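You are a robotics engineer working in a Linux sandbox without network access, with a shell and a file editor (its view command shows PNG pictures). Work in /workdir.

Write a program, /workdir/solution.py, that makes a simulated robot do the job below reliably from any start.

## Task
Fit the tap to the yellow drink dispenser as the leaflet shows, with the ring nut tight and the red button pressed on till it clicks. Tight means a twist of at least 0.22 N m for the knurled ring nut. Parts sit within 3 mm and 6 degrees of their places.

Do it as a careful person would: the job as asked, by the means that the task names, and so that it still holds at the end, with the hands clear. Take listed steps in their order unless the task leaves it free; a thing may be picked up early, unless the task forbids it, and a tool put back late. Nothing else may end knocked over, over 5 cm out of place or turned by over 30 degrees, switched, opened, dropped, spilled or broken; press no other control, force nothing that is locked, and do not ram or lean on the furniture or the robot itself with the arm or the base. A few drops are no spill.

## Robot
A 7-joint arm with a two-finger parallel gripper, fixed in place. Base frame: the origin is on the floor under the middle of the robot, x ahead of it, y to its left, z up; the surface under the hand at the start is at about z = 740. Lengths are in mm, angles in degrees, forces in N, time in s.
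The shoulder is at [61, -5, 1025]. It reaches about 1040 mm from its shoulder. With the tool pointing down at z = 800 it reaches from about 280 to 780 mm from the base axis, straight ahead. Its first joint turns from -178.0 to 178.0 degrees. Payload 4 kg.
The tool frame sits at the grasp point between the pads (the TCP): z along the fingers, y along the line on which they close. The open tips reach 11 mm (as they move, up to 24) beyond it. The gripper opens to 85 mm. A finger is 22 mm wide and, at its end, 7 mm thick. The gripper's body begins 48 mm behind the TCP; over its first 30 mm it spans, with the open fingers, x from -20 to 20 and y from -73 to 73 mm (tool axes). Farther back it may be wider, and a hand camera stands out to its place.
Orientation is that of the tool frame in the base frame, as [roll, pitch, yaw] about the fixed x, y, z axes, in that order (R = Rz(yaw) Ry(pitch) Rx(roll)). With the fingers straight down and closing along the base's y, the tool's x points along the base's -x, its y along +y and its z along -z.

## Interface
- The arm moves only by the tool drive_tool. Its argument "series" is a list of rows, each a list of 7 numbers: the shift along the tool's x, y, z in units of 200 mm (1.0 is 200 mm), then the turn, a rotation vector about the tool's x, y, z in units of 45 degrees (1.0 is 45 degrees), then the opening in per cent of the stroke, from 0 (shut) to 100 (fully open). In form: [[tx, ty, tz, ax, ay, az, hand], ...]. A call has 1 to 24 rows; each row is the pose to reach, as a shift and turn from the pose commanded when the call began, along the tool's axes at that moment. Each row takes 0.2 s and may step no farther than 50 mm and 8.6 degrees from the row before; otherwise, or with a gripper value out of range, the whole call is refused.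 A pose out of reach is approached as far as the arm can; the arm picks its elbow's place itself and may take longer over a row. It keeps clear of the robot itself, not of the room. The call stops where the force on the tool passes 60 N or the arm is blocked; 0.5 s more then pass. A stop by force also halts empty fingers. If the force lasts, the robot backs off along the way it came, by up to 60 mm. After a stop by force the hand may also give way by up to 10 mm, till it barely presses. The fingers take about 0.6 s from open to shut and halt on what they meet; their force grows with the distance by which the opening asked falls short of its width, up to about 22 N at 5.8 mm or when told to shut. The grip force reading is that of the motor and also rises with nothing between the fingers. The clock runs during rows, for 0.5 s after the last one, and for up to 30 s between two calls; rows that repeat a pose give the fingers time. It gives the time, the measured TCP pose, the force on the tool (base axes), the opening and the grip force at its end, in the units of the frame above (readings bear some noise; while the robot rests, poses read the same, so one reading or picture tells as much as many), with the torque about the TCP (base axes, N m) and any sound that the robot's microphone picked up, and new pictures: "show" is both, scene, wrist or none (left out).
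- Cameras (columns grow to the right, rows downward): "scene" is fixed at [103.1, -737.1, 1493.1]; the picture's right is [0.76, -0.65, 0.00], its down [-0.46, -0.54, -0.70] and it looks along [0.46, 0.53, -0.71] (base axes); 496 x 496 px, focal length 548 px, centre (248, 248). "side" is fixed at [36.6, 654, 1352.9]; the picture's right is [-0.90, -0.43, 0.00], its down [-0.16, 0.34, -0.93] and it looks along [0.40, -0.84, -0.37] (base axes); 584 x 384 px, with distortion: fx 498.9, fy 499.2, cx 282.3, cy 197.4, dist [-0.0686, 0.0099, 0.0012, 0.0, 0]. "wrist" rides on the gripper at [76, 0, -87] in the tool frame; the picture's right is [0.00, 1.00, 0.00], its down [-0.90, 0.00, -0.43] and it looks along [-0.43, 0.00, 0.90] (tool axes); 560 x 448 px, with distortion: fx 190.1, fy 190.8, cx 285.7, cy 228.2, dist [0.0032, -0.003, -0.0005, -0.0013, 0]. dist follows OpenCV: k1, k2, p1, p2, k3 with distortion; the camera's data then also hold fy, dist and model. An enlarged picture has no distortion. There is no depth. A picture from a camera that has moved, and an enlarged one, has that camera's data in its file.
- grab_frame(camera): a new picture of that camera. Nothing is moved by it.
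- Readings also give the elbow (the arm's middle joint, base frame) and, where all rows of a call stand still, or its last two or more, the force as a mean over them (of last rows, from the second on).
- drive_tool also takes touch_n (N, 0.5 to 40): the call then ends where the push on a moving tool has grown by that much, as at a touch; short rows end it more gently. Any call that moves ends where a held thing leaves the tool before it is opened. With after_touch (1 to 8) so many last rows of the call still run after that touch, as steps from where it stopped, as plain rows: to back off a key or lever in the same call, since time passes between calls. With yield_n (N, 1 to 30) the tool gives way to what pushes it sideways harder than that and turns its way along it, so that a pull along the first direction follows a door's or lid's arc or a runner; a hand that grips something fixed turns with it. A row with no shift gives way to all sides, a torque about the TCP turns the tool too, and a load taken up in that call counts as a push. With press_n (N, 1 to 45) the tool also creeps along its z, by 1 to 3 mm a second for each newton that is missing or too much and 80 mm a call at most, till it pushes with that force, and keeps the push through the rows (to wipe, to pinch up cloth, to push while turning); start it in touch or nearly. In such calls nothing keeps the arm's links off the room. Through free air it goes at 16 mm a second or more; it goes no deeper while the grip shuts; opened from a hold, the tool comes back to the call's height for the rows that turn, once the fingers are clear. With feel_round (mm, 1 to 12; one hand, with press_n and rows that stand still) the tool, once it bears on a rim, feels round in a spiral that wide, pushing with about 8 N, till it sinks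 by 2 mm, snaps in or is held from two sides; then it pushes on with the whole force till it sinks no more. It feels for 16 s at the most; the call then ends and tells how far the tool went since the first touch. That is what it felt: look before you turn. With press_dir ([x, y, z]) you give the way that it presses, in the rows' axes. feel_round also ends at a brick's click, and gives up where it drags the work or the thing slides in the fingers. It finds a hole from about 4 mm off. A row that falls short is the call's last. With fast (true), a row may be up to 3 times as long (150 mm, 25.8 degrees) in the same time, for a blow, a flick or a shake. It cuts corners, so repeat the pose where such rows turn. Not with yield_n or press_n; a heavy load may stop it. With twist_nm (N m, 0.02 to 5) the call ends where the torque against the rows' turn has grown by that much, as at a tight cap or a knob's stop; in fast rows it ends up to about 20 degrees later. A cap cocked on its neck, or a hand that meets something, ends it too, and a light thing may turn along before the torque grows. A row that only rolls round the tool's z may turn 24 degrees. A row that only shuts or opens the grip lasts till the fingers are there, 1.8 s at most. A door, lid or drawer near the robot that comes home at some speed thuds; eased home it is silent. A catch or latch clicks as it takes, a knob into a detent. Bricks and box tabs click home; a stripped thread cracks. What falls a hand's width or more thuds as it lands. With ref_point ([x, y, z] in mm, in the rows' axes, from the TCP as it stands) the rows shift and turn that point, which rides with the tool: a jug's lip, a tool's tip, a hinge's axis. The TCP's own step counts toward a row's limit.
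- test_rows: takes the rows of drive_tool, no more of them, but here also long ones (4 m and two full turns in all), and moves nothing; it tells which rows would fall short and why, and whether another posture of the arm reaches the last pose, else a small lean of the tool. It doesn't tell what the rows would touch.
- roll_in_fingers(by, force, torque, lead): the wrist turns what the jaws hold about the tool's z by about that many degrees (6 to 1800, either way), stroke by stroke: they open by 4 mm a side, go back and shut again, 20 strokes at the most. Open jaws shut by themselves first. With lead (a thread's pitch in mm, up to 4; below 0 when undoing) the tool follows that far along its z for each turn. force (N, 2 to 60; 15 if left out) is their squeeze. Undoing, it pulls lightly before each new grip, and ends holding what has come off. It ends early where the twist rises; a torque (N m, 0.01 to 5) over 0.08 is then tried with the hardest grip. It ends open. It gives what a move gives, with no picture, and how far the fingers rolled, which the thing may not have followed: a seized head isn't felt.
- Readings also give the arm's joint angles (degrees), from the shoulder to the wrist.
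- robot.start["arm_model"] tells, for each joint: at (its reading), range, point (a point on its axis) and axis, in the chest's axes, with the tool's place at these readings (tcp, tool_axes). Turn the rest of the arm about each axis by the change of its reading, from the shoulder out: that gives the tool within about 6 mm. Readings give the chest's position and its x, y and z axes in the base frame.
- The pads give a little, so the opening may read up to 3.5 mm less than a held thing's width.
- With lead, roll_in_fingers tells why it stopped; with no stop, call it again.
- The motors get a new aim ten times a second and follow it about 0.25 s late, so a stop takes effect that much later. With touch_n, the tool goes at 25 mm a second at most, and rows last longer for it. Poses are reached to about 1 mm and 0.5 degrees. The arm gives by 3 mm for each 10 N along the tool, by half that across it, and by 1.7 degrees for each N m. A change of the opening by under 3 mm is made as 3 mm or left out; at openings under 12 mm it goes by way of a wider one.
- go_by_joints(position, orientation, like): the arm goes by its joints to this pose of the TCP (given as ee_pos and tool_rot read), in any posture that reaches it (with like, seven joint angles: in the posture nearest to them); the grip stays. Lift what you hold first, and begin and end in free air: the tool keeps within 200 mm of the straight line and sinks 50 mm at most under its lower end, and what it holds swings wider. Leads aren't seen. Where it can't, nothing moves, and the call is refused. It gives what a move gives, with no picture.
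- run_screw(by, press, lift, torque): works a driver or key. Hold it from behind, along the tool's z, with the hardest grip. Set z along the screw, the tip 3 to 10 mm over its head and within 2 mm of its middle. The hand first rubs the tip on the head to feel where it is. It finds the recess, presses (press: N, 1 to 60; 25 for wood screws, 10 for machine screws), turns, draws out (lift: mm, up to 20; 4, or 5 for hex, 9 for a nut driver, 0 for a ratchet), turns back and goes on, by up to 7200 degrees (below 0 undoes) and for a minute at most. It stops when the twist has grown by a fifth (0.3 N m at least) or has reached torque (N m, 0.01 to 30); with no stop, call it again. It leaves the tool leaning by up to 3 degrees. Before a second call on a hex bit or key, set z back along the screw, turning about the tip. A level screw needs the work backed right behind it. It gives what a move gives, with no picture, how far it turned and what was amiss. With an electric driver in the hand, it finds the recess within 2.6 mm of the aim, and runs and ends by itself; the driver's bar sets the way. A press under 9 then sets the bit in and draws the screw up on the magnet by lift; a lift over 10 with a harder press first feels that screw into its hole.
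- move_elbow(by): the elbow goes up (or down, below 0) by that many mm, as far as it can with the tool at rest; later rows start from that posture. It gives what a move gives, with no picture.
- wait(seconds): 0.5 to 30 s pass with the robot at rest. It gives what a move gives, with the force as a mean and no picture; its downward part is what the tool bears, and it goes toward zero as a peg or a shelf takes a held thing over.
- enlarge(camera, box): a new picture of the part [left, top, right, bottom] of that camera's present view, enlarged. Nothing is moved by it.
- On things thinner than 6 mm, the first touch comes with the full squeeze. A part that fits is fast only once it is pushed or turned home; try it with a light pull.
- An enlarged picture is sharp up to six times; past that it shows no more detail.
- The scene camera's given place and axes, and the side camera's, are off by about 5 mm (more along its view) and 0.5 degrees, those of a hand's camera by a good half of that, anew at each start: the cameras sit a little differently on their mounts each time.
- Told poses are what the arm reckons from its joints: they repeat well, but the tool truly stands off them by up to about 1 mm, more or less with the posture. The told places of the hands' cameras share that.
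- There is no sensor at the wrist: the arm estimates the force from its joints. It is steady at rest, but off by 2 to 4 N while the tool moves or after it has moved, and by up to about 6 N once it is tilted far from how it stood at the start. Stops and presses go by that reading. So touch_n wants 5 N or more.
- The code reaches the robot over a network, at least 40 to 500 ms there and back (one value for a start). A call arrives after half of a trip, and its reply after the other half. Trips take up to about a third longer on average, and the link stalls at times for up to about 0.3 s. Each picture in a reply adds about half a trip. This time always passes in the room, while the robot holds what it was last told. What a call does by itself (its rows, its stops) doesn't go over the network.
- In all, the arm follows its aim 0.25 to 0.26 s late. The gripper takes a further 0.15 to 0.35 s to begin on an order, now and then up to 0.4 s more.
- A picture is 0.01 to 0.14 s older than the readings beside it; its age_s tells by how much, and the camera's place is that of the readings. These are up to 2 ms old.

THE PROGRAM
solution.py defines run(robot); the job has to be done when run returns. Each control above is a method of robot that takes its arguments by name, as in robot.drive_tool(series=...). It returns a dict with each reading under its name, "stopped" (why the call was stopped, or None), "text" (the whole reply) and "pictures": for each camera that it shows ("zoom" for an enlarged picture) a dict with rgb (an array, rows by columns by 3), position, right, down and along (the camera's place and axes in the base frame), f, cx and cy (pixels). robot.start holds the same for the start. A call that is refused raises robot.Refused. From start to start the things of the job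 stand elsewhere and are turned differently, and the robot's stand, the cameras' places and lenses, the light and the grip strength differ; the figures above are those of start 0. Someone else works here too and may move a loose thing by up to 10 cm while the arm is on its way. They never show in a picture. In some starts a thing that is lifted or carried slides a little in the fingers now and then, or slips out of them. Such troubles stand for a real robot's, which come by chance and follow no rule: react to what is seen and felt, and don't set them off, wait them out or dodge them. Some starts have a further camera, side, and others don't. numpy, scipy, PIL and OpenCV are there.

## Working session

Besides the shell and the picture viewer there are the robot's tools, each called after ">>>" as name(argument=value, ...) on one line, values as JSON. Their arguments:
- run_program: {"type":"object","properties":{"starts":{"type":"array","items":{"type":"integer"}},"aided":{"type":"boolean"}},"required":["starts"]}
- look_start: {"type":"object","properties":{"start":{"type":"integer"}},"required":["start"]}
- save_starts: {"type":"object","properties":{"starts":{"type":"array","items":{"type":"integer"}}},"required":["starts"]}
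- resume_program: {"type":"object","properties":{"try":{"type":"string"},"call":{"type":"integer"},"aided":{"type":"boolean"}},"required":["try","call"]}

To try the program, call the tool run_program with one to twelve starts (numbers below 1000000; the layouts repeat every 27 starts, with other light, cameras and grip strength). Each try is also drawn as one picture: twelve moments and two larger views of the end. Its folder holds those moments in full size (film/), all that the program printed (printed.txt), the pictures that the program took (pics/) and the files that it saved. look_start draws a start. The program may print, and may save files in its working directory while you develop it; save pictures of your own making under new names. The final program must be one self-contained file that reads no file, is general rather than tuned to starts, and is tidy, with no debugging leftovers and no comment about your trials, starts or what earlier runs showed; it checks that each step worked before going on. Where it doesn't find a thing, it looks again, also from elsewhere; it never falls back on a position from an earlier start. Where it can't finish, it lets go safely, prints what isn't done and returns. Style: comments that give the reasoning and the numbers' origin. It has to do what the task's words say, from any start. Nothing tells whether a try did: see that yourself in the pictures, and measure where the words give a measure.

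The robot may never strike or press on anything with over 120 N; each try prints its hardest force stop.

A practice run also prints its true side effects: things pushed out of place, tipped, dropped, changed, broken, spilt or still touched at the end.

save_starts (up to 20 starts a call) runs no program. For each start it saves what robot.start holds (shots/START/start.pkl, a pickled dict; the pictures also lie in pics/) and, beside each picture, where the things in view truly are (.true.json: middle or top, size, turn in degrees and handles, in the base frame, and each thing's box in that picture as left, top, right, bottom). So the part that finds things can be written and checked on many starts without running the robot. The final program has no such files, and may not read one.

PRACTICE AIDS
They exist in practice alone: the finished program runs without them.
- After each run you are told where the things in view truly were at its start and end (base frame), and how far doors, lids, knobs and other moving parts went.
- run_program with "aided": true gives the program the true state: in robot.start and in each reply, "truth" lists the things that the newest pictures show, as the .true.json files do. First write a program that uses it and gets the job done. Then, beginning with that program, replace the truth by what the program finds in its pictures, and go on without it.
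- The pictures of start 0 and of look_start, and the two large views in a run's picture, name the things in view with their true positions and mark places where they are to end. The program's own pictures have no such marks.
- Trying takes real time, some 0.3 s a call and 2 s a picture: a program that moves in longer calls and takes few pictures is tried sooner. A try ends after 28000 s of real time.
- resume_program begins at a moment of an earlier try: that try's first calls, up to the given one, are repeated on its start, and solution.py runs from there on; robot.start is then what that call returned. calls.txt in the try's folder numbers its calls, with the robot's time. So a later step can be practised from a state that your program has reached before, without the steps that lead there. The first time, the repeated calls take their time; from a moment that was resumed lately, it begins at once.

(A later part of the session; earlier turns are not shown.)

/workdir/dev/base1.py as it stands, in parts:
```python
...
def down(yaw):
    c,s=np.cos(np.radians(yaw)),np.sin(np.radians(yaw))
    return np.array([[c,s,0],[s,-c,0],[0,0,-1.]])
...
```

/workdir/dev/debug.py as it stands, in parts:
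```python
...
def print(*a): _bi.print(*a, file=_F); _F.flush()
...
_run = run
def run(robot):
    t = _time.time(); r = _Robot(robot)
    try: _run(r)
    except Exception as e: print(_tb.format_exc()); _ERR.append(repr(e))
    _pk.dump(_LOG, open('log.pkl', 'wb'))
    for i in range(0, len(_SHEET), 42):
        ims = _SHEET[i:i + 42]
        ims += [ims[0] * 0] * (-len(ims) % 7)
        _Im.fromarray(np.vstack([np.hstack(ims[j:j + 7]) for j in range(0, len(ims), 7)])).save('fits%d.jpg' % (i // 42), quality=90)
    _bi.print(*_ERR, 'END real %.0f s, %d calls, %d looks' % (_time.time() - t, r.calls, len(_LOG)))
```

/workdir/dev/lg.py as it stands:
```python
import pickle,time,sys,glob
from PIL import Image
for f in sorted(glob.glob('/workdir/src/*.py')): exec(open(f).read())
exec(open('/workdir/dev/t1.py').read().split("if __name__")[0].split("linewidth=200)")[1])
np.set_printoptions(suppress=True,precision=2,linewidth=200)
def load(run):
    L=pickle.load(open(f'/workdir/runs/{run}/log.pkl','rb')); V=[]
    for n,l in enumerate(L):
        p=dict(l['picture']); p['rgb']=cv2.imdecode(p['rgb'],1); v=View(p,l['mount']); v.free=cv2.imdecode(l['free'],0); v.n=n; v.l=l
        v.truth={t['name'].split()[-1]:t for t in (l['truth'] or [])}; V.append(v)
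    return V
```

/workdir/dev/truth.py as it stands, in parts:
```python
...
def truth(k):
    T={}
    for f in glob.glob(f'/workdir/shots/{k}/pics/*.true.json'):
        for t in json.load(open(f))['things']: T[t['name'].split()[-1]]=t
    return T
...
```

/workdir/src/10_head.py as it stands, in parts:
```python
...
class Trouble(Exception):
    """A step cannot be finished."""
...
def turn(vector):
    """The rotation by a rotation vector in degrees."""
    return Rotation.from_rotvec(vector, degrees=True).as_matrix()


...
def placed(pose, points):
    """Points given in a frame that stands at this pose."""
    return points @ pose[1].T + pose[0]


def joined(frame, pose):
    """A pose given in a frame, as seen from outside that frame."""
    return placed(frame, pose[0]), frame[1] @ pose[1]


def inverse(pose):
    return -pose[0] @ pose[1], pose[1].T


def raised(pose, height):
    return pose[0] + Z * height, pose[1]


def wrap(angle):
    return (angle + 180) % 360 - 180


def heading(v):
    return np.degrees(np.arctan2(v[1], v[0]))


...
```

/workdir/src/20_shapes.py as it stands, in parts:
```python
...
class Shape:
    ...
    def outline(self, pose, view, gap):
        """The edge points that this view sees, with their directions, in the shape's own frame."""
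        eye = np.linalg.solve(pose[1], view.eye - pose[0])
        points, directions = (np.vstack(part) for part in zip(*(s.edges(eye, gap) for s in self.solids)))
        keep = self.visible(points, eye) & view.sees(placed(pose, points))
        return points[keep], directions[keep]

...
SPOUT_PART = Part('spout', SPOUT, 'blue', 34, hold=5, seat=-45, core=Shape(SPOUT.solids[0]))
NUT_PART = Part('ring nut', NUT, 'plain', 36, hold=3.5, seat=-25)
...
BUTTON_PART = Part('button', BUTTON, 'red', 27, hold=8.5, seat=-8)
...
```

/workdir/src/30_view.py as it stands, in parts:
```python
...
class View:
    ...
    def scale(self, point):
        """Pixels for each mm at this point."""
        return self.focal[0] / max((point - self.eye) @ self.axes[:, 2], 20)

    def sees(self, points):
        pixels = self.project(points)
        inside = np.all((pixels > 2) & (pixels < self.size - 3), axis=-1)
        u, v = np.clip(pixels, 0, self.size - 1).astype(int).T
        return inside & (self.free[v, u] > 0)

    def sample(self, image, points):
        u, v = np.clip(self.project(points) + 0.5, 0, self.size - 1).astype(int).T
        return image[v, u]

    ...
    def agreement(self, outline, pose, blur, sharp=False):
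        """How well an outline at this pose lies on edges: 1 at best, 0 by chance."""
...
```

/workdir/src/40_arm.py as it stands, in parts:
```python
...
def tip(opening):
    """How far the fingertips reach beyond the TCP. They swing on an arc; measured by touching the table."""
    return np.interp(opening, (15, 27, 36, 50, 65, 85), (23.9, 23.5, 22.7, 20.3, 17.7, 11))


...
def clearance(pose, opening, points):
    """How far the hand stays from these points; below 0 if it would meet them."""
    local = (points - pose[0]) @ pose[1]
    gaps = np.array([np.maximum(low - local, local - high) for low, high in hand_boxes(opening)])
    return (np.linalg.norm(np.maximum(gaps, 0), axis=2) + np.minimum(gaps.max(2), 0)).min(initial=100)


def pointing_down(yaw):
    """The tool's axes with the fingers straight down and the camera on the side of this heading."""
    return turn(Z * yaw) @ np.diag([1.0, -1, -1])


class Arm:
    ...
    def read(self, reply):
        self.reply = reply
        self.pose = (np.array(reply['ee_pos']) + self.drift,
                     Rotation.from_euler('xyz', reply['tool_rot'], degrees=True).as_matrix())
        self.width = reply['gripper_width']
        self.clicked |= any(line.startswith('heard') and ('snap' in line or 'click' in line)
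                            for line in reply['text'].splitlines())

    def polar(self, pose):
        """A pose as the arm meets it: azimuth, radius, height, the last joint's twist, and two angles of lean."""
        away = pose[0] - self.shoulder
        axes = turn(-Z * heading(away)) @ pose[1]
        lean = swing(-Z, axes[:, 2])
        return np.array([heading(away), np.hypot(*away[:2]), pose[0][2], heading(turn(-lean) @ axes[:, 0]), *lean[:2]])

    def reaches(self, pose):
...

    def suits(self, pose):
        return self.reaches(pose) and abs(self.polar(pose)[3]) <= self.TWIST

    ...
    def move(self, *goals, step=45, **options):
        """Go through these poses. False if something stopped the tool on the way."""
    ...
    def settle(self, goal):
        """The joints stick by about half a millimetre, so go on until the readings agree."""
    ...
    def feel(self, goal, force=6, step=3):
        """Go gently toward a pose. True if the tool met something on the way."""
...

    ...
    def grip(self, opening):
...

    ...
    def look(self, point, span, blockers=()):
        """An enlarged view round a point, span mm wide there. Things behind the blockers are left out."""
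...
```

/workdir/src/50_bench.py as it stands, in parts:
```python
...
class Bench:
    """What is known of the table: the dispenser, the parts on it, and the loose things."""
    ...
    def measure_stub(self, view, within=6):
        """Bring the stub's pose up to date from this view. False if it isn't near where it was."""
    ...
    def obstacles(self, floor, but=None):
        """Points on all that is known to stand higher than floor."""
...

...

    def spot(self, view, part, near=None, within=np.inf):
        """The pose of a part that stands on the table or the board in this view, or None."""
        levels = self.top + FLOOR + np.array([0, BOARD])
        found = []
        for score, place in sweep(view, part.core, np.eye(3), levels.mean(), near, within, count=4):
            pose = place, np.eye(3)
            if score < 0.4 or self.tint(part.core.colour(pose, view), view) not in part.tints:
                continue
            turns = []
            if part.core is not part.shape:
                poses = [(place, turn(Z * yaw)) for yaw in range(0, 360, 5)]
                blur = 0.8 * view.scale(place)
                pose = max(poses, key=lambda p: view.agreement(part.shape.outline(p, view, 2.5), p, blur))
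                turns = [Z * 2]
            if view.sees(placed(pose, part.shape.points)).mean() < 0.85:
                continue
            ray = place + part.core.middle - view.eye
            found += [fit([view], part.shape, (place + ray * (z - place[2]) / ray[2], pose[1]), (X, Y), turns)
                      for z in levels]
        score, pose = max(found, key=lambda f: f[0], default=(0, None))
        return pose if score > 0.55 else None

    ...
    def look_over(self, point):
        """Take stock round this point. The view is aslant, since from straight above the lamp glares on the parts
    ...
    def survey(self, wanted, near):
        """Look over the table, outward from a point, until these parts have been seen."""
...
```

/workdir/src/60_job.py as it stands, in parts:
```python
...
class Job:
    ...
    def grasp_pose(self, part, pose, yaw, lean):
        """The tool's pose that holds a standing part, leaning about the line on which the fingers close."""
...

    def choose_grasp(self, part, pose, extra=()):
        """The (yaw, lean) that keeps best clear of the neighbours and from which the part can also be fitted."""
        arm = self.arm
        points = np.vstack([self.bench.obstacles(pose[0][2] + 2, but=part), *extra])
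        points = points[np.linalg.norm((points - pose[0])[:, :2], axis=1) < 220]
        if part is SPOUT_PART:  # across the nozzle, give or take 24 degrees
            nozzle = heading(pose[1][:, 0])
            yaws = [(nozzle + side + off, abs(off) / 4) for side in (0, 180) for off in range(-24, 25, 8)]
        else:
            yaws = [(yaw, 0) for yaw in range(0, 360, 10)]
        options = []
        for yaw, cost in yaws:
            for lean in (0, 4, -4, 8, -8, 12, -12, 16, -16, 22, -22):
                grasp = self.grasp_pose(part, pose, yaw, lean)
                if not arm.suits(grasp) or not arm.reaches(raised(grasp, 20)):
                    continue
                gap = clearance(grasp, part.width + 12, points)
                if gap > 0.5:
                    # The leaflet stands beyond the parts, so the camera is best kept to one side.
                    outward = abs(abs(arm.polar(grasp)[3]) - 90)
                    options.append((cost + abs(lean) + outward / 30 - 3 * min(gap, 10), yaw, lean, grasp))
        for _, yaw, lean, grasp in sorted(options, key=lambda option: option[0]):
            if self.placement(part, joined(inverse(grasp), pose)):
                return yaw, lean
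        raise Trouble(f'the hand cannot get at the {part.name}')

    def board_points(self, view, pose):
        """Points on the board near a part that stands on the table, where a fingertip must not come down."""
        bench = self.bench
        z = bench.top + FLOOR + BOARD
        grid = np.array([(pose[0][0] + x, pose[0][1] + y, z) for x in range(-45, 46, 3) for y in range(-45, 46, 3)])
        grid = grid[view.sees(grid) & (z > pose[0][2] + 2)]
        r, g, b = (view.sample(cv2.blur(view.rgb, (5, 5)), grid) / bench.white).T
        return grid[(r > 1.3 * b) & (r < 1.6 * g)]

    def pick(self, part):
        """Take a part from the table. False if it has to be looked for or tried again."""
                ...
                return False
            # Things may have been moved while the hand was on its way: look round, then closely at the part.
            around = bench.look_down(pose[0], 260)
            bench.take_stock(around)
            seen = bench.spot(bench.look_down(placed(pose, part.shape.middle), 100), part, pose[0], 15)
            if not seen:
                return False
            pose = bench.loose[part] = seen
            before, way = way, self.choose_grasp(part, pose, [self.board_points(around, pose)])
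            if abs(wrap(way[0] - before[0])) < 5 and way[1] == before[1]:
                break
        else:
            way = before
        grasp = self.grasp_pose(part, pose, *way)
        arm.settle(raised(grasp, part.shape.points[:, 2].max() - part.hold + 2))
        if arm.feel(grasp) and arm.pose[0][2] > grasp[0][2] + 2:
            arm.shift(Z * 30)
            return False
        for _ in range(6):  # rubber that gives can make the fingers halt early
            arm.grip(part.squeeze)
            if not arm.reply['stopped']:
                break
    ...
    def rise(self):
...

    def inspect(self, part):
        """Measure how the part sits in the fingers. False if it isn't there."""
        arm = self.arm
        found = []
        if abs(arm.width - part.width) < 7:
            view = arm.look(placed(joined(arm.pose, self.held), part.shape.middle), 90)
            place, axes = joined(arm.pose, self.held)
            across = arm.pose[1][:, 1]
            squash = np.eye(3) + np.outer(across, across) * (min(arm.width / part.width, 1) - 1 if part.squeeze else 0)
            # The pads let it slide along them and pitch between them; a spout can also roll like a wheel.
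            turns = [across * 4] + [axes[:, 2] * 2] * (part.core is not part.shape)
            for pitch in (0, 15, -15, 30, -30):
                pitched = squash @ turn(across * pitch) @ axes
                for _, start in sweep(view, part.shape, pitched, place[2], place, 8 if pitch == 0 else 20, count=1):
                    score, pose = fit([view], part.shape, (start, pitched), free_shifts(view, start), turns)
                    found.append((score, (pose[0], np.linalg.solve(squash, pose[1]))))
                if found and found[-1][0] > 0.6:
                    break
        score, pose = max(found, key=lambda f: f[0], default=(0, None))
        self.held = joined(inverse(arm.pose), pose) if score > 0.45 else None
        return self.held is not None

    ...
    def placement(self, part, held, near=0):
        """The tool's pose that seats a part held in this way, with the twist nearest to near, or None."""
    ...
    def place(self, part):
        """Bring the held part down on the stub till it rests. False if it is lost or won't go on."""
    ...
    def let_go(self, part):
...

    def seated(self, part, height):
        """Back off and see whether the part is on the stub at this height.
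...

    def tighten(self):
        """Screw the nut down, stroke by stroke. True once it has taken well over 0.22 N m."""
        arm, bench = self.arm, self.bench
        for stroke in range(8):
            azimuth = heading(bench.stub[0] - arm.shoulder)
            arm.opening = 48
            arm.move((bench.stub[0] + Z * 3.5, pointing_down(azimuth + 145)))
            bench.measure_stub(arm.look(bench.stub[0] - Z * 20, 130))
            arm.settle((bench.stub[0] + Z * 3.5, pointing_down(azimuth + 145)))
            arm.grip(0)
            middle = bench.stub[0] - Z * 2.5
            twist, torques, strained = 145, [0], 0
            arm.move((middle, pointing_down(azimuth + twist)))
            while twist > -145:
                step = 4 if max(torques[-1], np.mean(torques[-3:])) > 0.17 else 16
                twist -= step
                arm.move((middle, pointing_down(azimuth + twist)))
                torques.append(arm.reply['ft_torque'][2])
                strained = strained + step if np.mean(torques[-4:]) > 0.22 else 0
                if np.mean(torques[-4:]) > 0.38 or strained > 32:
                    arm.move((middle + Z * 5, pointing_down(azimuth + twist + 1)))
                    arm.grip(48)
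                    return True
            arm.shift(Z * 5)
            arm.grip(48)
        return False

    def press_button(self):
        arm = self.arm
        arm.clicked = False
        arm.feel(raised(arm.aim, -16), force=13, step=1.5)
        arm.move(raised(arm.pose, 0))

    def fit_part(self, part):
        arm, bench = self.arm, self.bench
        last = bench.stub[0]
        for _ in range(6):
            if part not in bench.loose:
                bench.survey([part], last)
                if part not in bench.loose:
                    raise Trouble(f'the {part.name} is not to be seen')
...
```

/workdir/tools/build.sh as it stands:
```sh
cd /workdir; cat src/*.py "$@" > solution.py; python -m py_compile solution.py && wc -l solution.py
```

```bash
cd /workdir && grep -v '^      #' runs/016_start6/trace.txt | cut -c1-230 | head -150; cat runs/016_start6/printed.txt | tail -30
```

```text
  > get_ready #0
  > find_dispenser #0
  > measure_stub #7
    fit 2 stub 0.72 [ 471.97 -236.23  940.  ] tilt 0.0 yaw -130.0
  < measure_stub True [ 471.97 -236.23  940.  ] -129.0 
  < find_dispenser None [ 471.97 -236.23  940.  ] -129.0 
  > calibrate #7
  > measure_stub #9
  < measure_stub True [ 472.59 -235.34  940.  ] -129.0 
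  < calibrate False [ 472.59 -235.34  940.77] -129.0 [0. 0. 0. 0. 0. 0.]
  > find_dispenser #25
  > measure_stub #32
    fit 12 stub 0.76 [ 448.25 -169.77  940.77] tilt 0.0 yaw -138.0
  < measure_stub True [ 448.25 -169.77  940.77] -133.8 
  < find_dispenser None [ 448.25 -169.77  940.77] -133.8 
  > calibrate #32
  > measure_stub #34
  < measure_stub True [ 448.72 -169.66  940.77] -134.0 
  < calibrate True [ 449.6  -171.24  940.7 ] -134.0 [-0.06 -2.93  2.27 -0.3   0.35 -0.14]
  > survey #50
    fit 21 seal 0.95 [ 397.46 -382.45  740.7 ] tilt 0.0 yaw 0.0
    fit 21 seal 0.96 [ 394.47 -383.52  748.7 ] tilt 0.0 yaw 0.0
    fit 21 spout 0.84 [ 458.88 -388.61  740.7 ] tilt 0.0 yaw -88.4
    fit 21 spout 0.90 [ 454.55 -389.16  748.7 ] tilt 0.0 yaw -88.7
    fit 22 spout 0.82 [ 454.19 -386.72  740.7 ] tilt 0.0 yaw 161.3
    fit 22 spout 0.83 [ 454.3  -389.53  748.7 ] tilt 0.0 yaw 161.0
    fit 22 button 0.89 [ 514.76 -412.51  740.7 ] tilt 0.0 yaw 0.0
    fit 22 button 0.90 [ 513.52 -414.76  748.7 ] tilt 0.0 yaw 0.0
    fit 22 holder 0.86 [ 518.45 -453.58  740.7 ] tilt 0.0 yaw 0.0
    fit 22 holder 0.83 [ 517.11 -454.86  748.7 ] tilt 0.0 yaw 0.0
    fit 23 spout 0.86 [ 457.   -385.19  740.7 ] tilt 0.0 yaw -87.4
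    fit 23 spout 0.89 [ 453.7  -389.56  748.7 ] tilt 0.0 yaw -88.1
    fit 23 nut 0.83 [ 488.51 -552.05  740.7 ] tilt 0.0 yaw 0.0
    fit 23 nut 0.80 [ 484.42 -553.22  748.7 ] tilt 0.0 yaw 0.0
    fit 23 stem 0.66 [ 418.07 -547.79  740.7 ] tilt 0.0 yaw 0.0
    fit 23 stem 0.63 [ 415.45 -549.26  748.7 ] tilt 0.0 yaw 0.0
    fit 23 holder 0.88 [ 521.36 -451.45  740.7 ] tilt 0.0 yaw 0.0
    fit 23 holder 0.86 [ 516.64 -454.78  748.7 ] tilt 0.0 yaw 0.0
  < {'seal': [394.5, -383.5, 748.7], 'spout': [453.7, -389.6, 748.7], 'button': [513.5, -414.8, 748.7], 'holder': [521.4, -451.4, 740.7], 'ring nut': [488.5, -552.0, 740.7], 'valve stem': [418.1, -547.8, 740.7]}
  < get_ready None
  > fit_part seal #58
  > pick seal #58
  > choose_grasp seal #58
  < choose_grasp (40, 0)
    fit 24 seal 0.70 [ 391.97 -386.76  740.7 ] tilt 0.0 yaw 0.0
    fit 24 seal 0.94 [ 394.17 -384.16  748.7 ] tilt 0.0 yaw 0.0
    fit 24 seal 0.71 [ 391.96 -386.75  740.7 ] tilt 0.0 yaw 0.0
    fit 24 seal 0.48 [ 397.25 -378.19  748.7 ] tilt 0.0 yaw 0.0
    fit 24 spout 0.69 [ 454.65 -393.2   740.7 ] tilt 0.0 yaw -87.6
    fit 24 spout 0.93 [ 454.61 -389.48  748.7 ] tilt 0.0 yaw -87.6
    fit 24 spout 0.69 [ 454.65 -393.19  740.7 ] tilt 0.0 yaw -87.6
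    fit 24 spout 0.93 [ 454.6  -389.48  748.7 ] tilt 0.0 yaw -87.5
    fit 24 stem 0.19 [ 455.66 -388.77  740.7 ] tilt 0.0 yaw 0.0
    fit 24 stem 0.26 [ 457.16 -383.29  748.7 ] tilt 0.0 yaw 0.0
    fit 25 seal 0.43 [ 392.19 -386.73  740.7 ] tilt 0.0 yaw 0.0
    fit 25 seal 0.90 [ 394.22 -384.2   748.7 ] tilt 0.0 yaw 0.0
    fit 25 seal 0.33 [ 394.89 -384.3   740.7 ] tilt 0.0 yaw 0.0
    fit 25 seal 0.26 [ 396.16 -378.3   748.7 ] tilt 0.0 yaw 0.0
    fit 25 seal 0.33 [ 394.88 -384.3   740.7 ] tilt 0.0 yaw 0.0
    fit 25 seal 0.90 [ 394.23 -384.2   748.7 ] tilt 0.0 yaw 0.0
  > choose_grasp seal #64
  < choose_grasp (40, 0)
  > inspect seal #70
    fit 26 seal 0.85 [ 395.74 -383.52 1005.82] tilt 0.2 yaw 3.3
  < inspect True [ 1.79 -0.05 22.88] axis [-0. -0. -1.] x [ 0.77  0.64 -0.  ]
  < pick True
  > place seal #71
  > inspect seal #72
    fit 27 seal 0.79 [ 394.43 -199.57  952.66] tilt 0.4 yaw -10.6
  < inspect True [ 1.95  0.05 22.9 ] axis [-0.01 -0.   -1.  ] x [ 0.77  0.64 -0.01]
  > measure_stub #74
    fit 28 stub 0.81 [ 449.7  -171.29  940.7 ] tilt 0.0 yaw -134.0
  < measure_stub True [ 449.7  -171.29  940.7 ] -133.0 
  > inspect seal #78
    fit 29 seal 0.76 [ 450.01 -171.27  946.23] tilt 0.3 yaw -9.8
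  < inspect True [ 1.65 -0.01 23.09] axis [-0. -0. -1.] x [ 0.77  0.64 -0.  ]
  < place True
  > let_go seal #85
  < let_go None
  > seated seal #86
  > measure_stub #91
    fit 31 stub 0.86 [ 449.65 -170.99  940.7 ] tilt 0.0 yaw -133.0
  < measure_stub True [ 449.65 -170.99  940.7 ] -133.0 
    fit 30 seal 0.88 [ 448.86 -171.12  888.49] tilt 0.0 yaw -133.0
  < seated True
  < fit_part None
  > fit_part spout #91
  > pick spout #91
  > choose_grasp spout #91
  < choose_grasp (np.float64(-87.53998938872473), 0)
    fit 32 spout 0.65 [ 454.46 -386.67  740.7 ] tilt 0.0 yaw -87.6
    fit 32 spout 0.86 [ 454.62 -390.1   748.7 ] tilt 0.0 yaw -87.5
    fit 32 button 0.70 [ 516.65 -413.51  740.7 ] tilt 0.0 yaw 0.0
    fit 32 button 0.90 [ 513.86 -415.39  748.7 ] tilt 0.0 yaw 0.0
    fit 32 holder 0.81 [ 520.47 -454.91  740.7 ] tilt 0.0 yaw 0.0
    fit 32 holder 0.74 [ 517.63 -455.59  748.7 ] tilt 0.0 yaw 0.0
    fit 33 spout 0.40 [ 453.57 -386.35  740.7 ] tilt 0.0 yaw 89.8
    fit 33 spout 0.77 [ 454.5  -389.83  748.7 ] tilt 0.0 yaw 92.0
  > choose_grasp spout #96
  < choose_grasp (np.float64(92.02583699300557), 0)
    fit 34 spout 0.73 [ 454.4  -394.08  740.7 ] tilt 0.0 yaw -88.0
    fit 34 spout 0.92 [ 454.15 -389.39  748.7 ] tilt 0.0 yaw -87.6
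    fit 34 button 0.72 [ 516.84 -419.65  740.7 ] tilt 0.0 yaw 0.0
    fit 34 button 0.80 [ 513.53 -415.07  748.7 ] tilt 0.0 yaw 0.0
  < pick False
    fit 36 spout 0.83 [ 456.46 -387.46  740.7 ] tilt 0.0 yaw -87.6
    fit 36 spout 0.87 [ 454.33 -389.47  748.7 ] tilt 0.0 yaw -88.0
    fit 36 button 0.86 [ 517.11 -413.09  740.7 ] tilt 0.0 yaw 0.0
    fit 36 button 0.88 [ 513.66 -414.8   748.7 ] tilt 0.0 yaw 0.0
    fit 36 holder 0.88 [ 520.83 -453.95  740.7 ] tilt 0.0 yaw 0.0
    fit 36 holder 0.82 [ 517.3  -454.91  748.7 ] tilt 0.0 yaw 0.0
  > pick spout #106
  > choose_grasp spout #106
  < choose_grasp (np.float64(-88.04251540727353), 0)
    fit 37 spout 0.61 [ 454.2  -385.99  740.7 ] tilt 0.0 yaw 141.5
    fit 37 spout 0.77 [ 454.7  -389.78  748.7 ] tilt 0.0 yaw 138.2
    fit 37 button 0.71 [ 516.72 -413.27  740.7 ] tilt 0.0 yaw 0.0
    fit 37 button 0.90 [ 514.02 -415.17  748.7 ] tilt 0.0 yaw 0.0
    fit 37 holder 0.81 [ 520.68 -454.7   740.7 ] tilt 0.0 yaw 0.0
    fit 37 holder 0.73 [ 517.77 -455.28  748.7 ] tilt 0.0 yaw 0.0
    fit 38 spout 0.41 [ 453.82 -386.4   740.7 ] tilt 0.0 yaw 87.1
    fit 38 spout 0.77 [ 454.54 -389.74  748.7 ] tilt 0.0 yaw 90.4
  > choose_grasp spout #111
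  < choose_grasp (np.float64(90.43227785945723), 0)
    fit 39 spout 0.75 [ 454.25 -393.99  740.7 ] tilt 0.0 yaw -87.8
    fit 39 spout 0.93 [ 454.14 -389.31  748.7 ] tilt 0.0 yaw -87.6
    fit 39 button 0.74 [ 516.64 -419.54  740.7 ] tilt 0.0 yaw 0.0
    fit 39 button 0.82 [ 513.44 -415.    748.7 ] tilt 0.0 yaw 0.0
    fit 40 spout 0.46 [ 454.56 -394.57  740.7 ] tilt 0.0 yaw -87.9
    fit 40 spout 0.92 [ 454.33 -389.52  748.7 ] tilt 0.0 yaw -87.4
  > choose_grasp spout #117
  < choose_grasp (np.float64(-87.41804780665758), 0)
    fit 41 spout 0.63 [ 454.4  -386.59  740.7 ] tilt 0.0 yaw -87.5
    fit 41 spout 0.86 [ 454.64 -390.12  748.7 ] tilt 0.0 yaw -87.5
    fit 41 button 0.72 [ 516.73 -413.43  740.7 ] tilt 0.0 yaw 0.0
    fit 41 button 0.91 [ 513.91 -415.44  748.7 ] tilt 0.0 yaw 0.0
    fit 41 holder 0.80 [ 520.49 -454.88  740.7 ] tilt 0.0 yaw 0.0
    fit 41 holder 0.72 [ 517.72 -455.56  748.7 ] tilt 0.0 yaw 0.0
    fit 42 spout 0.41 [ 453.68 -386.42  740.7 ] tilt 0.0 yaw 89.6
    fit 42 spout 0.78 [ 454.53 -389.93  748.7 ] tilt 0.0 yaw 90.1
  > choose_grasp spout #123
  < choose_grasp (np.float64(90.14175731110382), 0)
  > inspect spout #131
    fit 43 spout 0.67 [ 453.08 -389.43 1001.17] tilt 0.3 yaw 92.0
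  < inspect True [ 0.04  0.1  27.36] axis [ 0.01 -0.   -1.  ] x [-1.   -0.02 -0.01]
  < pick True
  > place spout #132
  > inspect spout #134
    fit 44 spout 0.65 [ 406.43 -217.19  953.22] tilt 0.3 yaw -128.1
  < inspect True [ 0.32  0.03 27.1 ] axis [ 0.01 -0.   -1.  ] x [-1.    0.07 -0.01]
Trouble('not seated') END real 250 s, 422 calls, 67 looks
```

```bash
cd /workdir && cat > /tmp/a.py <<'E'
exec(open('/workdir/dev/lg.py').read())
V=load('016_start6')
ims=[cv2.resize(V[n].rgb.astype(np.uint8),(420,336)) for n in (22,33,34,37,38,43)]
V1=load('016_start1')
ims+=[cv2.resize(V1[n].rgb.astype(np.uint8),(420,336)) for n in (34,35,37)]
Image.fromarray(np.vstack([np.hstack(ims[i:i+3]) for i in (0,3,6)])).save('/tmp/o.png')
E
python /tmp/a.py; cat dev/t1.py | head -40; cat dev/truth.py
```

```text
import pickle,time
from PIL import Image
for f in ('10_head','20_shapes','30_view'): exec(open(f'/workdir/src/{f}.py').read())
np.set_printoptions(suppress=True,precision=2,linewidth=200)
def draw(view,shape,pose,k=2,gap=1.5):
    im=cv2.resize(view.rgb.astype(np.uint8),None,fx=k,fy=k,interpolation=cv2.INTER_CUBIC)
    P,T=shape.outline(pose,view,gap)
    for u in (view.project(P@pose[1].T+pose[0])+.5)*k-.5: cv2.circle(im,(int(round(u[0])),int(round(u[1]))),1,(0,255,0),-1)
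    return im
def crop(im,c,h):
    im=np.pad(im,((h,h),(h,h),(0,0))); c=np.clip(c,0,np.array(im.shape[1::-1])-2*h-1).astype(int)
    return im[c[1]:c[1]+2*h,c[0]:c[0]+2*h]
def sheet(ims,cols,out):
    ims=list(ims)
    while len(ims)%cols: ims.append(ims[0]*0)
    Image.fromarray(np.vstack([np.hstack(ims[i:i+cols]) for i in range(0,len(ims),cols)])).save(out)
if __name__=='__main__':
    L=pickle.load(open('runs/003_start0/log.pkl','rb'))
    mount=pickle.load(open('/tmp/x.pkl','rb'))[4:]
    ims=[]
    for l in L:
        n=l['name'].split('_')[0]
        sh,z={'stub':(STUB,940),'seal':(SEAL,748),'spout':(SPOUT,748),'button':(BUTTON,748),'nut':(NUT,740),'stem':(STEM,740)}[n]
        v=View(l['zoom'],mount); t=time.time()
        ax=turn(Z*-90)
        c=sweep(v,sh,ax,z); t1=time.time()
        s,pose=fit([v],sh,(c[0][1],ax),free_shifts(v,c[0][1]),[Z*2] if n=='spout' else [])
        print(l['name'],[round(a,2) for a,b in c[:3]],c[0][1],'fit',round(s,2),pose[0],round(heading(pose[1][:,0]),1),sh.colour(pose,v),'%.2f %.2f'%(t1-t,time.time()-t1))
        if l['name'] in ('stub_4','seal_0','spout_0','button_0','nut_0','stem_0'): ims.append(crop(draw(v,sh,pose),2*v.project(pose[0]+pose[1]@sh.middle),320))
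    sheet(ims,3,'/tmp/a.png')
import json,glob,numpy as np,pickle
def truth(k):
    T={}
    for f in glob.glob(f'/workdir/shots/{k}/pics/*.true.json'):
        for t in json.load(open(f))['things']: T[t['name'].split()[-1]]=t
    return T
if __name__=='__main__':
  for k in range(14):
    T=truth(k); s=pickle.load(open(f'shots/{k}/start.pkl','rb'))
    d=T['dispenser']; a=np.radians(d['yaw']); S=np.array(d['centre'][:2])+85*np.array([np.cos(a),np.sin(a)])
    print(k,'stub',S.round(),'r',round(np.hypot(S[0]-60,S[1])),'az',round(np.degrees(np.arctan2(S[1],S[0]-60))),'yaw',d['yaw'],'|',' '.join('%s(%d,%d,%d r%d)'%(n,*T[n]['centre'][:2],T[n]['foot_top_z'][0],np.hypot(T[n]['centre'][0]-60,T[n]['centre'][1])) for n in ('seal','spout','button','nut','stem') if n in T),'spyaw',T['spout']['yaw'])
    print('     ',s['ee_pos'],s['tool_rot'],s['joint angles'],s['gripper_width'],list(s['pictures']), [n for n in T if n not in ('seal','spout','button','nut','stem','dispenser')])
```

View /tmp/o.png

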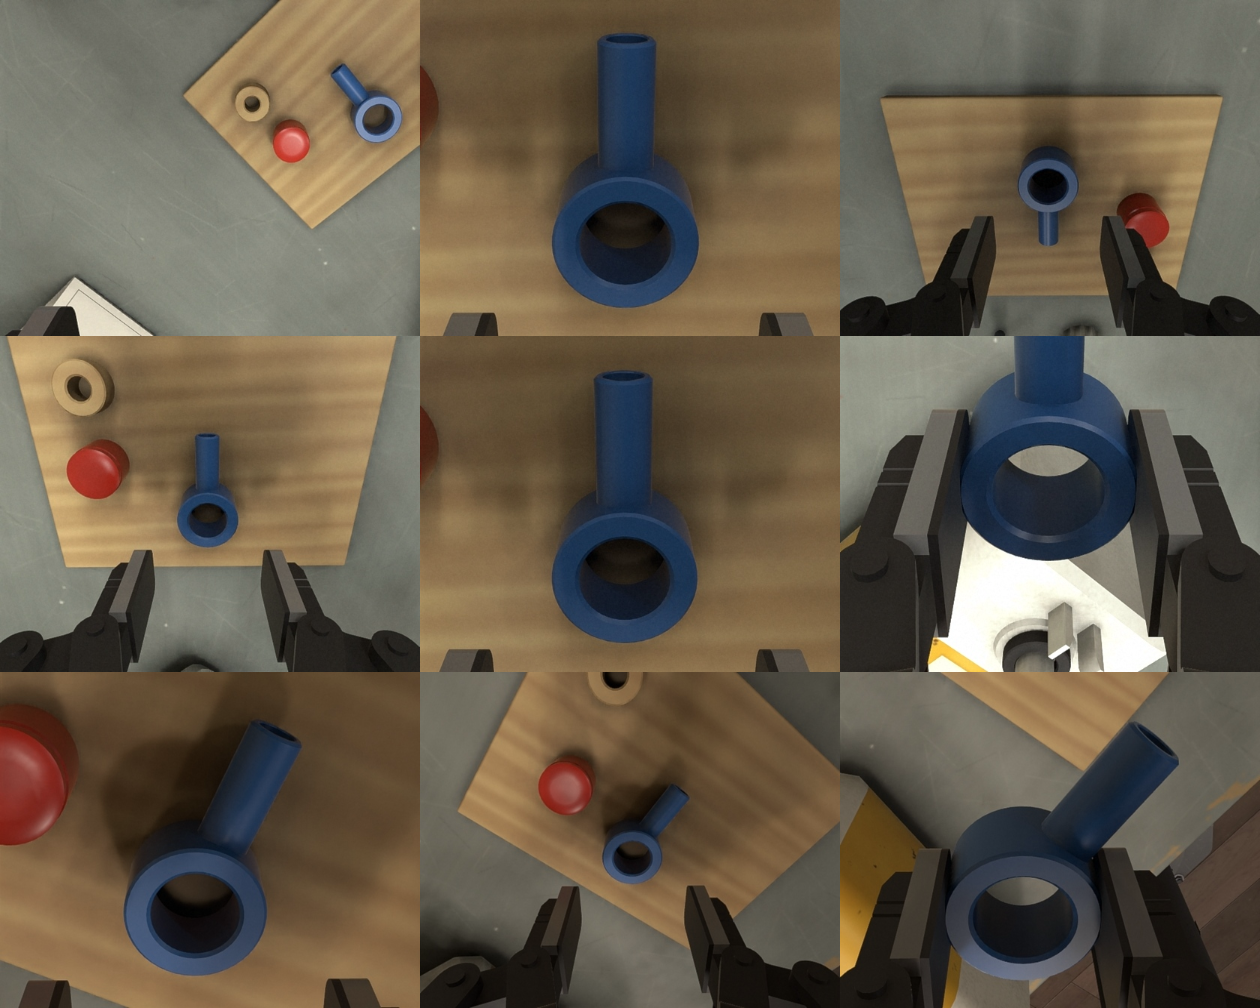

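```bash
cd /workdir && python - <<'E'
import re
p='src/50_bench.py'; s=open(p).read()
s=s.replace('''    def spot(self, view, part, near=None, within=np.inf):''','''    def aim_nozzle(self, view, pose):
        """A spout's pose, turned about its axis till the nozzle lies on blue. Edges alone are easily misled."""
        nozzle = np.array([(x, y, 10) for x in range(30, 44, 2) for y in (-5, -2, 2, 5)])

        def blueness(turned):
            points = placed(turned, nozzle)
            r, _, b = (view.sample(view.rgb, points) / self.white + 5).T
            return np.mean(view.sees(points) * np.clip(np.log(b / r), 0, 0.7))

        return max([(pose[0], pose[1] @ turn(Z * spin)) for spin in range(0, 360, 3)], key=blueness)

    def spot(self, view, part, near=None, within=np.inf):''')
s=s.replace('''            if part.core is not part.shape:
                poses = [(place, turn(Z * yaw)) for yaw in range(0, 360, 5)]
                blur = 0.8 * view.scale(place)
                pose = max(poses, key=lambda p: view.agreement(part.shape.outline(p, view, 2.5), p, blur))
                turns = [Z * 2]
''','''            if part is SPOUT_PART:
                pose, turns = self.aim_nozzle(view, pose), [Z * 2]
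''')
open(p,'w').write(s)

p='src/60_job.py'; s=open(p).read()
a=s.index('    def choose_grasp'); b=s.index('    def board_points')
s=s[:a]+'''    def choose_grasp(self, part, pose, extra=(), present=None):
        """The (yaw, lean) that keeps best clear of the neighbours and from which the part can also be fitted.

        The present one is kept if it is nearly as good."""
        arm = self.arm
        points = np.vstack([self.bench.obstacles(pose[0][2] + 2, but=part), *extra])
        points = points[np.linalg.norm((points - pose[0])[:, :2], axis=1) < 220]
        ways = [(yaw, lean) for yaw in range(0, 360, 8) for lean in (0, 4, -4, 8, -8, 12, -12, 16, -16, 22, -22)]
        options = []
        for yaw, lean in ways:
            # The spout is taken across its nozzle; beyond 24 degrees from that a pad would meet it.
            askew = abs(wrap(2 * (yaw - heading(pose[1][:, 0])))) / 2 if part is SPOUT_PART else 0
            grasp = self.grasp_pose(part, pose, yaw, lean)
            if askew > 24 or not arm.suits(grasp) or not arm.reaches(raised(grasp, 20)):
                continue
            gap = clearance(grasp, part.width + 12, points)
            if gap > 0.5:
                # The leaflet stands beyond the parts, so the camera is best kept to one side.
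                outward = abs(abs(arm.polar(grasp)[3]) - 90)
                cost = askew / 4 + abs(lean) + outward / 30 - 3 * min(gap, 10) - 6 * ((yaw, lean) == present)
                options.append((cost, yaw, lean, grasp))
        for _, yaw, lean, grasp in sorted(options, key=lambda option: option[0]):
            # With a margin, since it will sit a little differently in the fingers.
            if all(self.placement(part, joined(inverse(grasp), (pose[0], turn(Z * off) @ pose[1]))) for off in (-5, 5)):
                return yaw, lean
        raise Trouble(f'the hand cannot get at the {part.name}')

'''+s[b:]
s=s.replace('''[self.board_points(around, pose)])
            if abs(wrap(way[0] - before[0])) < 5 and way[1] == before[1]:
                break
        else:
            way = before
''','''[self.board_points(around, pose)], way)
            if way == before:
                break
        else:
            return False
''')
s=s.replace("part.shape.middle), 90)\n            place, axes = joined","part.shape.middle), 110 if part is SPOUT_PART else 90)\n            place, axes = joined")
s=s.replace("[axes[:, 2] * 2] * (part.core is not part.shape)","[axes[:, 2] * 2] * (part is SPOUT_PART)")
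a=s.index('    def tighten'); b=s.index('def run(')
s=s[:a]+'''    def tighten(self):
        """Screw the nut down, from a hand that stands open round it. True once it has taken well over 0.22 N m."""
        arm, bench = self.arm, self.bench
        for _ in range(8):  # it runs free for about three turns, and a stroke is 290 degrees
            azimuth = heading(bench.stub[0] - arm.shoulder)
            # The fingertips are on the nut's lower half, and 8 mm over the spout's nozzle.
            around = bench.stub[0] + Z * 3.5
            upright = pointing_down(azimuth + arm.polar(arm.aim)[3])
            if not arm.move((around, upright), (around, pointing_down(azimuth + 145))):
                return False
            if not bench.measure_stub(arm.look(bench.stub[0] - Z * 20, 130), within=4):
                return False
            arm.settle((bench.stub[0] + Z * 3.5, pointing_down(azimuth + 145)))
            arm.grip(0)
            if abs(arm.width - 35) > 3:
                return False
            # The dispenser turns on the table at 0.25 N m; pressed down by some 7 N it bears 0.35 or more.
            pressed = bench.stub[0] - Z * 2.5
            twist, torques, strained, tight = 145, [0], 0, False
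            arm.move((pressed, pointing_down(azimuth + twist)))
            while twist > -145 and not tight:
                # The reading scatters by 0.07 N m, and the twist rises by 0.016 N m a degree once the nut is down.
                step = 4 if max(torques[-1], np.mean(torques[-3:])) > 0.17 else 16
                twist -= step
                if not arm.move((pressed, pointing_down(azimuth + twist))):
                    return False
                torques.append(arm.reply['ft_torque'][2])
                # If it stays high and rises no more, the fingers or the dispenser are slipping.
                strained = strained + step if np.mean(torques[-4:]) > 0.22 else 0
                tight = np.mean(torques[-4:]) > 0.38 or strained > 32
            arm.move((pressed + Z * 5, pointing_down(azimuth + twist + tight)))
            arm.grip(48)
            if tight:
                return True
        return False

    def press_button(self):
        """Press on the button with the shut fingertips, harder each time, till it clicks."""
        arm, bench = self.arm, self.bench
        top = bench.stub[0] + Z * (BUTTON_PART.seat + 23 + tip(0))
        over = top + Z * 8, pointing_down(heading(top - arm.shoulder) + arm.polar(arm.aim)[3])
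        arm.move(raised(over, 14))
        arm.grip(0)
        for force in (15, 22, 32):
            arm.settle(over)
            arm.feel(raised(over, -12 - force), force=force, step=1.5)  # the arm gives 0.8 mm for each newton
            arm.move(over, step=10)
            if arm.clicked:
                break
        return arm.clicked

    def fit_part(self, part):
        arm, bench = self.arm, self.bench
        last = bench.stub[0]
        for _ in range(6):
            if part not in bench.loose:
                bench.survey([part], last)
                if part not in bench.loose:
                    raise Trouble(f'the {part.name} is not to be seen')
            last = bench.loose[part][0]
            if not self.pick(part):
                self.rise()
                bench.loose.pop(part, None)
                bench.look_over(last)
                continue
            arm.clicked = False
            if not self.place(part):
                raise Trouble('place failed')
            self.let_go(part)
            if part is NUT_PART:
                bench.fitted[part] = -23
                if not self.tighten():
                    raise Trouble('not tight')
                del bench.fitted[part]
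            if not self.seated(part, part.seat):
                raise Trouble('not seated')
            if part is BUTTON_PART and not arm.clicked and not self.press_button():
                raise Trouble('no click')
            return
        raise Trouble(f'the {part.name} will not go on')


'''+s[b:]
open(p,'w').write(s)
E
sh tools/build.sh dev/debug.py
cat > /tmp/a.py <<'E'
exec(open('/workdir/dev/lg.py').read())
class A: pass
b=Bench(A()); b.top=940.8
for run,ns in (('016_start6',(21,22,23,24,32,33,34,37,38,42)),('016_start1',(31,33,34,35,36))):
    V=load(run)
    for n in ns:
        t=time.time(); p=b.spot(V[n],SPOUT_PART); print(run,n,p and (p[0],round(heading(p[1][:,0]),1)),V[n].truth.get('spout',{}).get('yaw'),round(time.time()-t,1))
E
python /tmp/a.py
```

```text
1157 solution.py
016_start6 21 (array([ 454.48, -389.17,  748.8 ]), np.float64(-88.6)) -88.0 0.4
016_start6 22 (array([ 454.28, -389.61,  748.8 ]), np.float64(-87.3)) -88.0 0.5
016_start6 23 (array([ 453.66, -389.61,  748.8 ]), np.float64(-88.1)) -88.0 0.3
016_start6 24 (array([ 454.61, -389.44,  748.8 ]), np.float64(-87.5)) -88.0 0.5
016_start6 32 (array([ 454.64, -390.13,  748.8 ]), np.float64(-87.5)) -88.0 0.4
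016_start6 33 (array([ 454.5 , -389.92,  748.8 ]), np.float64(-87.5)) -88.0 0.6
016_start6 34 (array([ 454.15, -389.35,  748.8 ]), np.float64(-87.6)) -88.0 0.4
016_start6 37 (array([ 454.69, -389.9 ,  748.8 ]), np.float64(-87.4)) -88.0 0.4
016_start6 38 (array([ 454.54, -389.83,  748.8 ]), np.float64(-87.5)) -88.0 0.5
016_start6 42 (array([ 454.54, -390.02,  748.8 ]), np.float64(-87.5)) -88.0 0.7
016_start1 31 (array([ 137.5 , -567.65,  748.8 ]), np.float64(-133.0)) -133.0 0.5
016_start1 33 (array([ 137.69, -567.88,  748.8 ]), np.float64(-132.7)) -133.0 0.4
016_start1 34 (array([ 137.69, -567.67,  748.8 ]), np.float64(-132.9)) -133.0 0.7
016_start1 35 (array([ 137.74, -567.95,  748.8 ]), np.float64(-132.4)) -133.0 0.4
016_start1 36 (array([ 137.78, -567.83,  748.8 ]), np.float64(-132.3)) -133.0 0.5
```

>>> run_program(starts=[0,1,4,6], aided=true)

```text
start 0: the program ran to its end; ended at 168 s after 95 calls; force stops 0; side effects: tap seal is still touched; picture: runs/017_start0/film.png
truly, at the start (base frame, mm): drink dispenser middle [531.0, -186.0, 840.0], turned -47.0 degrees; tap seal middle [434.0, -384.0, 752.0], turned 113.0 degrees; tap spout middle [493.0, -424.0, 758.0], turned -90.0 degrees; valve stem middle [438.0, -569.0, 760.0], turned -109.0 degrees; knurled ring nut middle [496.0, -561.0, 747.0], turned 153.0 degrees; tap button middle [555.0, -402.0, 759.0], turned -90.0 degrees
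truly, at the end (base frame, mm): drink dispenser middle [528.0, -184.0, 840.0], turned -48.0 degrees; tap seal middle [584.0, -247.0, 948.0], turned -129.0 degrees; tap spout middle [493.0, -424.0, 758.0], turned -90.0 degrees; valve stem middle [438.0, -569.0, 760.0], turned -109.0 degrees; knurled ring nut middle [496.0, -561.0, 747.0], turned 153.0 degrees; tap button middle [555.0, -402.0, 759.0], turned -90.0 degrees; dispenser leaflet middle [819.0, -319.0, 873.0], turned -97.0 degrees; tap parts board middle [495.0, -440.0, 752.0], turned -90.0 degrees
Trouble('place failed') END real 85 s, 95 calls, 30 looks

start 1: the program ran to its end; ended at 612 s after 349 calls; force stops 0; side effects: none; picture: runs/017_start1/film.png
truly, at the start (base frame, mm): drink dispenser middle [287.0, -403.0, 840.0], turned 119.0 degrees; tap seal middle [100.0, -521.0, 752.0], turned -133.0 degrees; tap spout middle [129.0, -578.0, 758.0], turned -133.0 degrees; valve stem middle [-25.0, -644.0, 760.0], turned -115.0 degrees; knurled ring nut middle [26.0, -706.0, 747.0], turned -168.0 degrees; tap button middle [167.0, -611.0, 759.0], turned 141.0 degrees; tap parts board middle [119.0, -591.0, 752.0], turned -133.0 degrees
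truly, at the end (base frame, mm): drink dispenser middle [262.0, -409.0, 840.0], turned 102.0 degrees; tap seal middle [244.0, -325.0, 891.0], turned -30.0 degrees; tap spout middle [242.0, -313.0, 905.0], turned 102.0 degrees; valve stem middle [245.0, -326.0, 930.0], turned -163.0 degrees; knurled ring nut middle [244.0, -326.0, 922.0], turned -97.0 degrees; tap button middle [244.0, -326.0, 944.0], turned -107.0 degrees; tap parts board middle [119.0, -591.0, 752.0], turned -133.0 degrees
END real 271 s, 349 calls, 65 looks

start 4: the program ran to its end; ended at 554 s after 353 calls; force stops 0; side effects: none; picture: runs/017_start4/film.png
truly, at the start (base frame, mm): drink dispenser middle [319.0, -415.0, 840.0], turned -76.0 degrees; tap seal middle [140.0, -538.0, 752.0], turned -136.0 degrees; tap spout middle [165.0, -597.0, 758.0], turned -136.0 degrees; valve stem middle [76.0, -689.0, 760.0], turned 27.0 degrees; knurled ring nut middle [82.0, -767.0, 747.0], turned -33.0 degrees; tap button middle [224.0, -626.0, 759.0], turned -136.0 degrees; tap parts board middle [155.0, -609.0, 752.0], turned -136.0 degrees
truly, at the end (base frame, mm): drink dispenser middle [366.0, -352.0, 840.0], turned -80.0 degrees; tap seal middle [382.0, -435.0, 891.0], turned 154.0 degrees; tap spout middle [383.0, -450.0, 905.0], turned -80.0 degrees; valve stem middle [382.0, -436.0, 930.0], turned -22.0 degrees; knurled ring nut middle [381.0, -436.0, 922.0], turned 123.0 degrees; tap button middle [381.0, -436.0, 944.0], turned 153.0 degrees; dispenser leaflet middle [439.0, -754.0, 873.0], turned -147.0 degrees; tap parts board middle [155.0, -609.0, 752.0], turned -136.0 degrees
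END real 250 s, 353 calls, 67 looks

start 6: the program ran to its end; ended at 424 s after 278 calls; force stops 0; side effects: none; picture: runs/017_start6/film.png
truly, at the start (base frame, mm): drink dispenser middle [526.0, -170.0, 840.0], turned -128.0 degrees; tap seal middle [394.0, -383.0, 752.0], turned -88.0 degrees; tap spout middle [455.0, -403.0, 758.0], turned -88.0 degrees; valve stem middle [419.0, -547.0, 760.0], turned -129.0 degrees; knurled ring nut middle [489.0, -552.0, 747.0], turned 100.0 degrees; tap button middle [514.0, -414.0, 759.0], turned 77.0 degrees
truly, at the end (base frame, mm): drink dispenser middle [612.0, -132.0, 840.0], turned -137.0 degrees; tap seal middle [549.0, -189.0, 891.0], turned -116.0 degrees; tap spout middle [539.0, -199.0, 905.0], turned -137.0 degrees; valve stem middle [501.0, -314.0, 747.0], turned -178.0 degrees; knurled ring nut middle [549.0, -190.0, 922.0], turned -163.0 degrees; tap button middle [514.0, -414.0, 759.0], turned 77.0 degrees; tap parts board middle [458.0, -419.0, 752.0], turned -88.0 degrees; dispenser leaflet middle [818.0, -219.0, 873.0], turned -86.0 degrees
truly, parts that move: brown mailer right front ear turns from 90 (shut) to 0 (open) degrees: -0 at the start, -0 to -0 on the way, -0 at the end; brown mailer front wall turns from 90 (shut) to 0 (open) degrees: 0 at the start, 0 to 0 on the way, 0 at the end
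Trouble('place failed') END real 200 s, 278 calls, 56 looks
```

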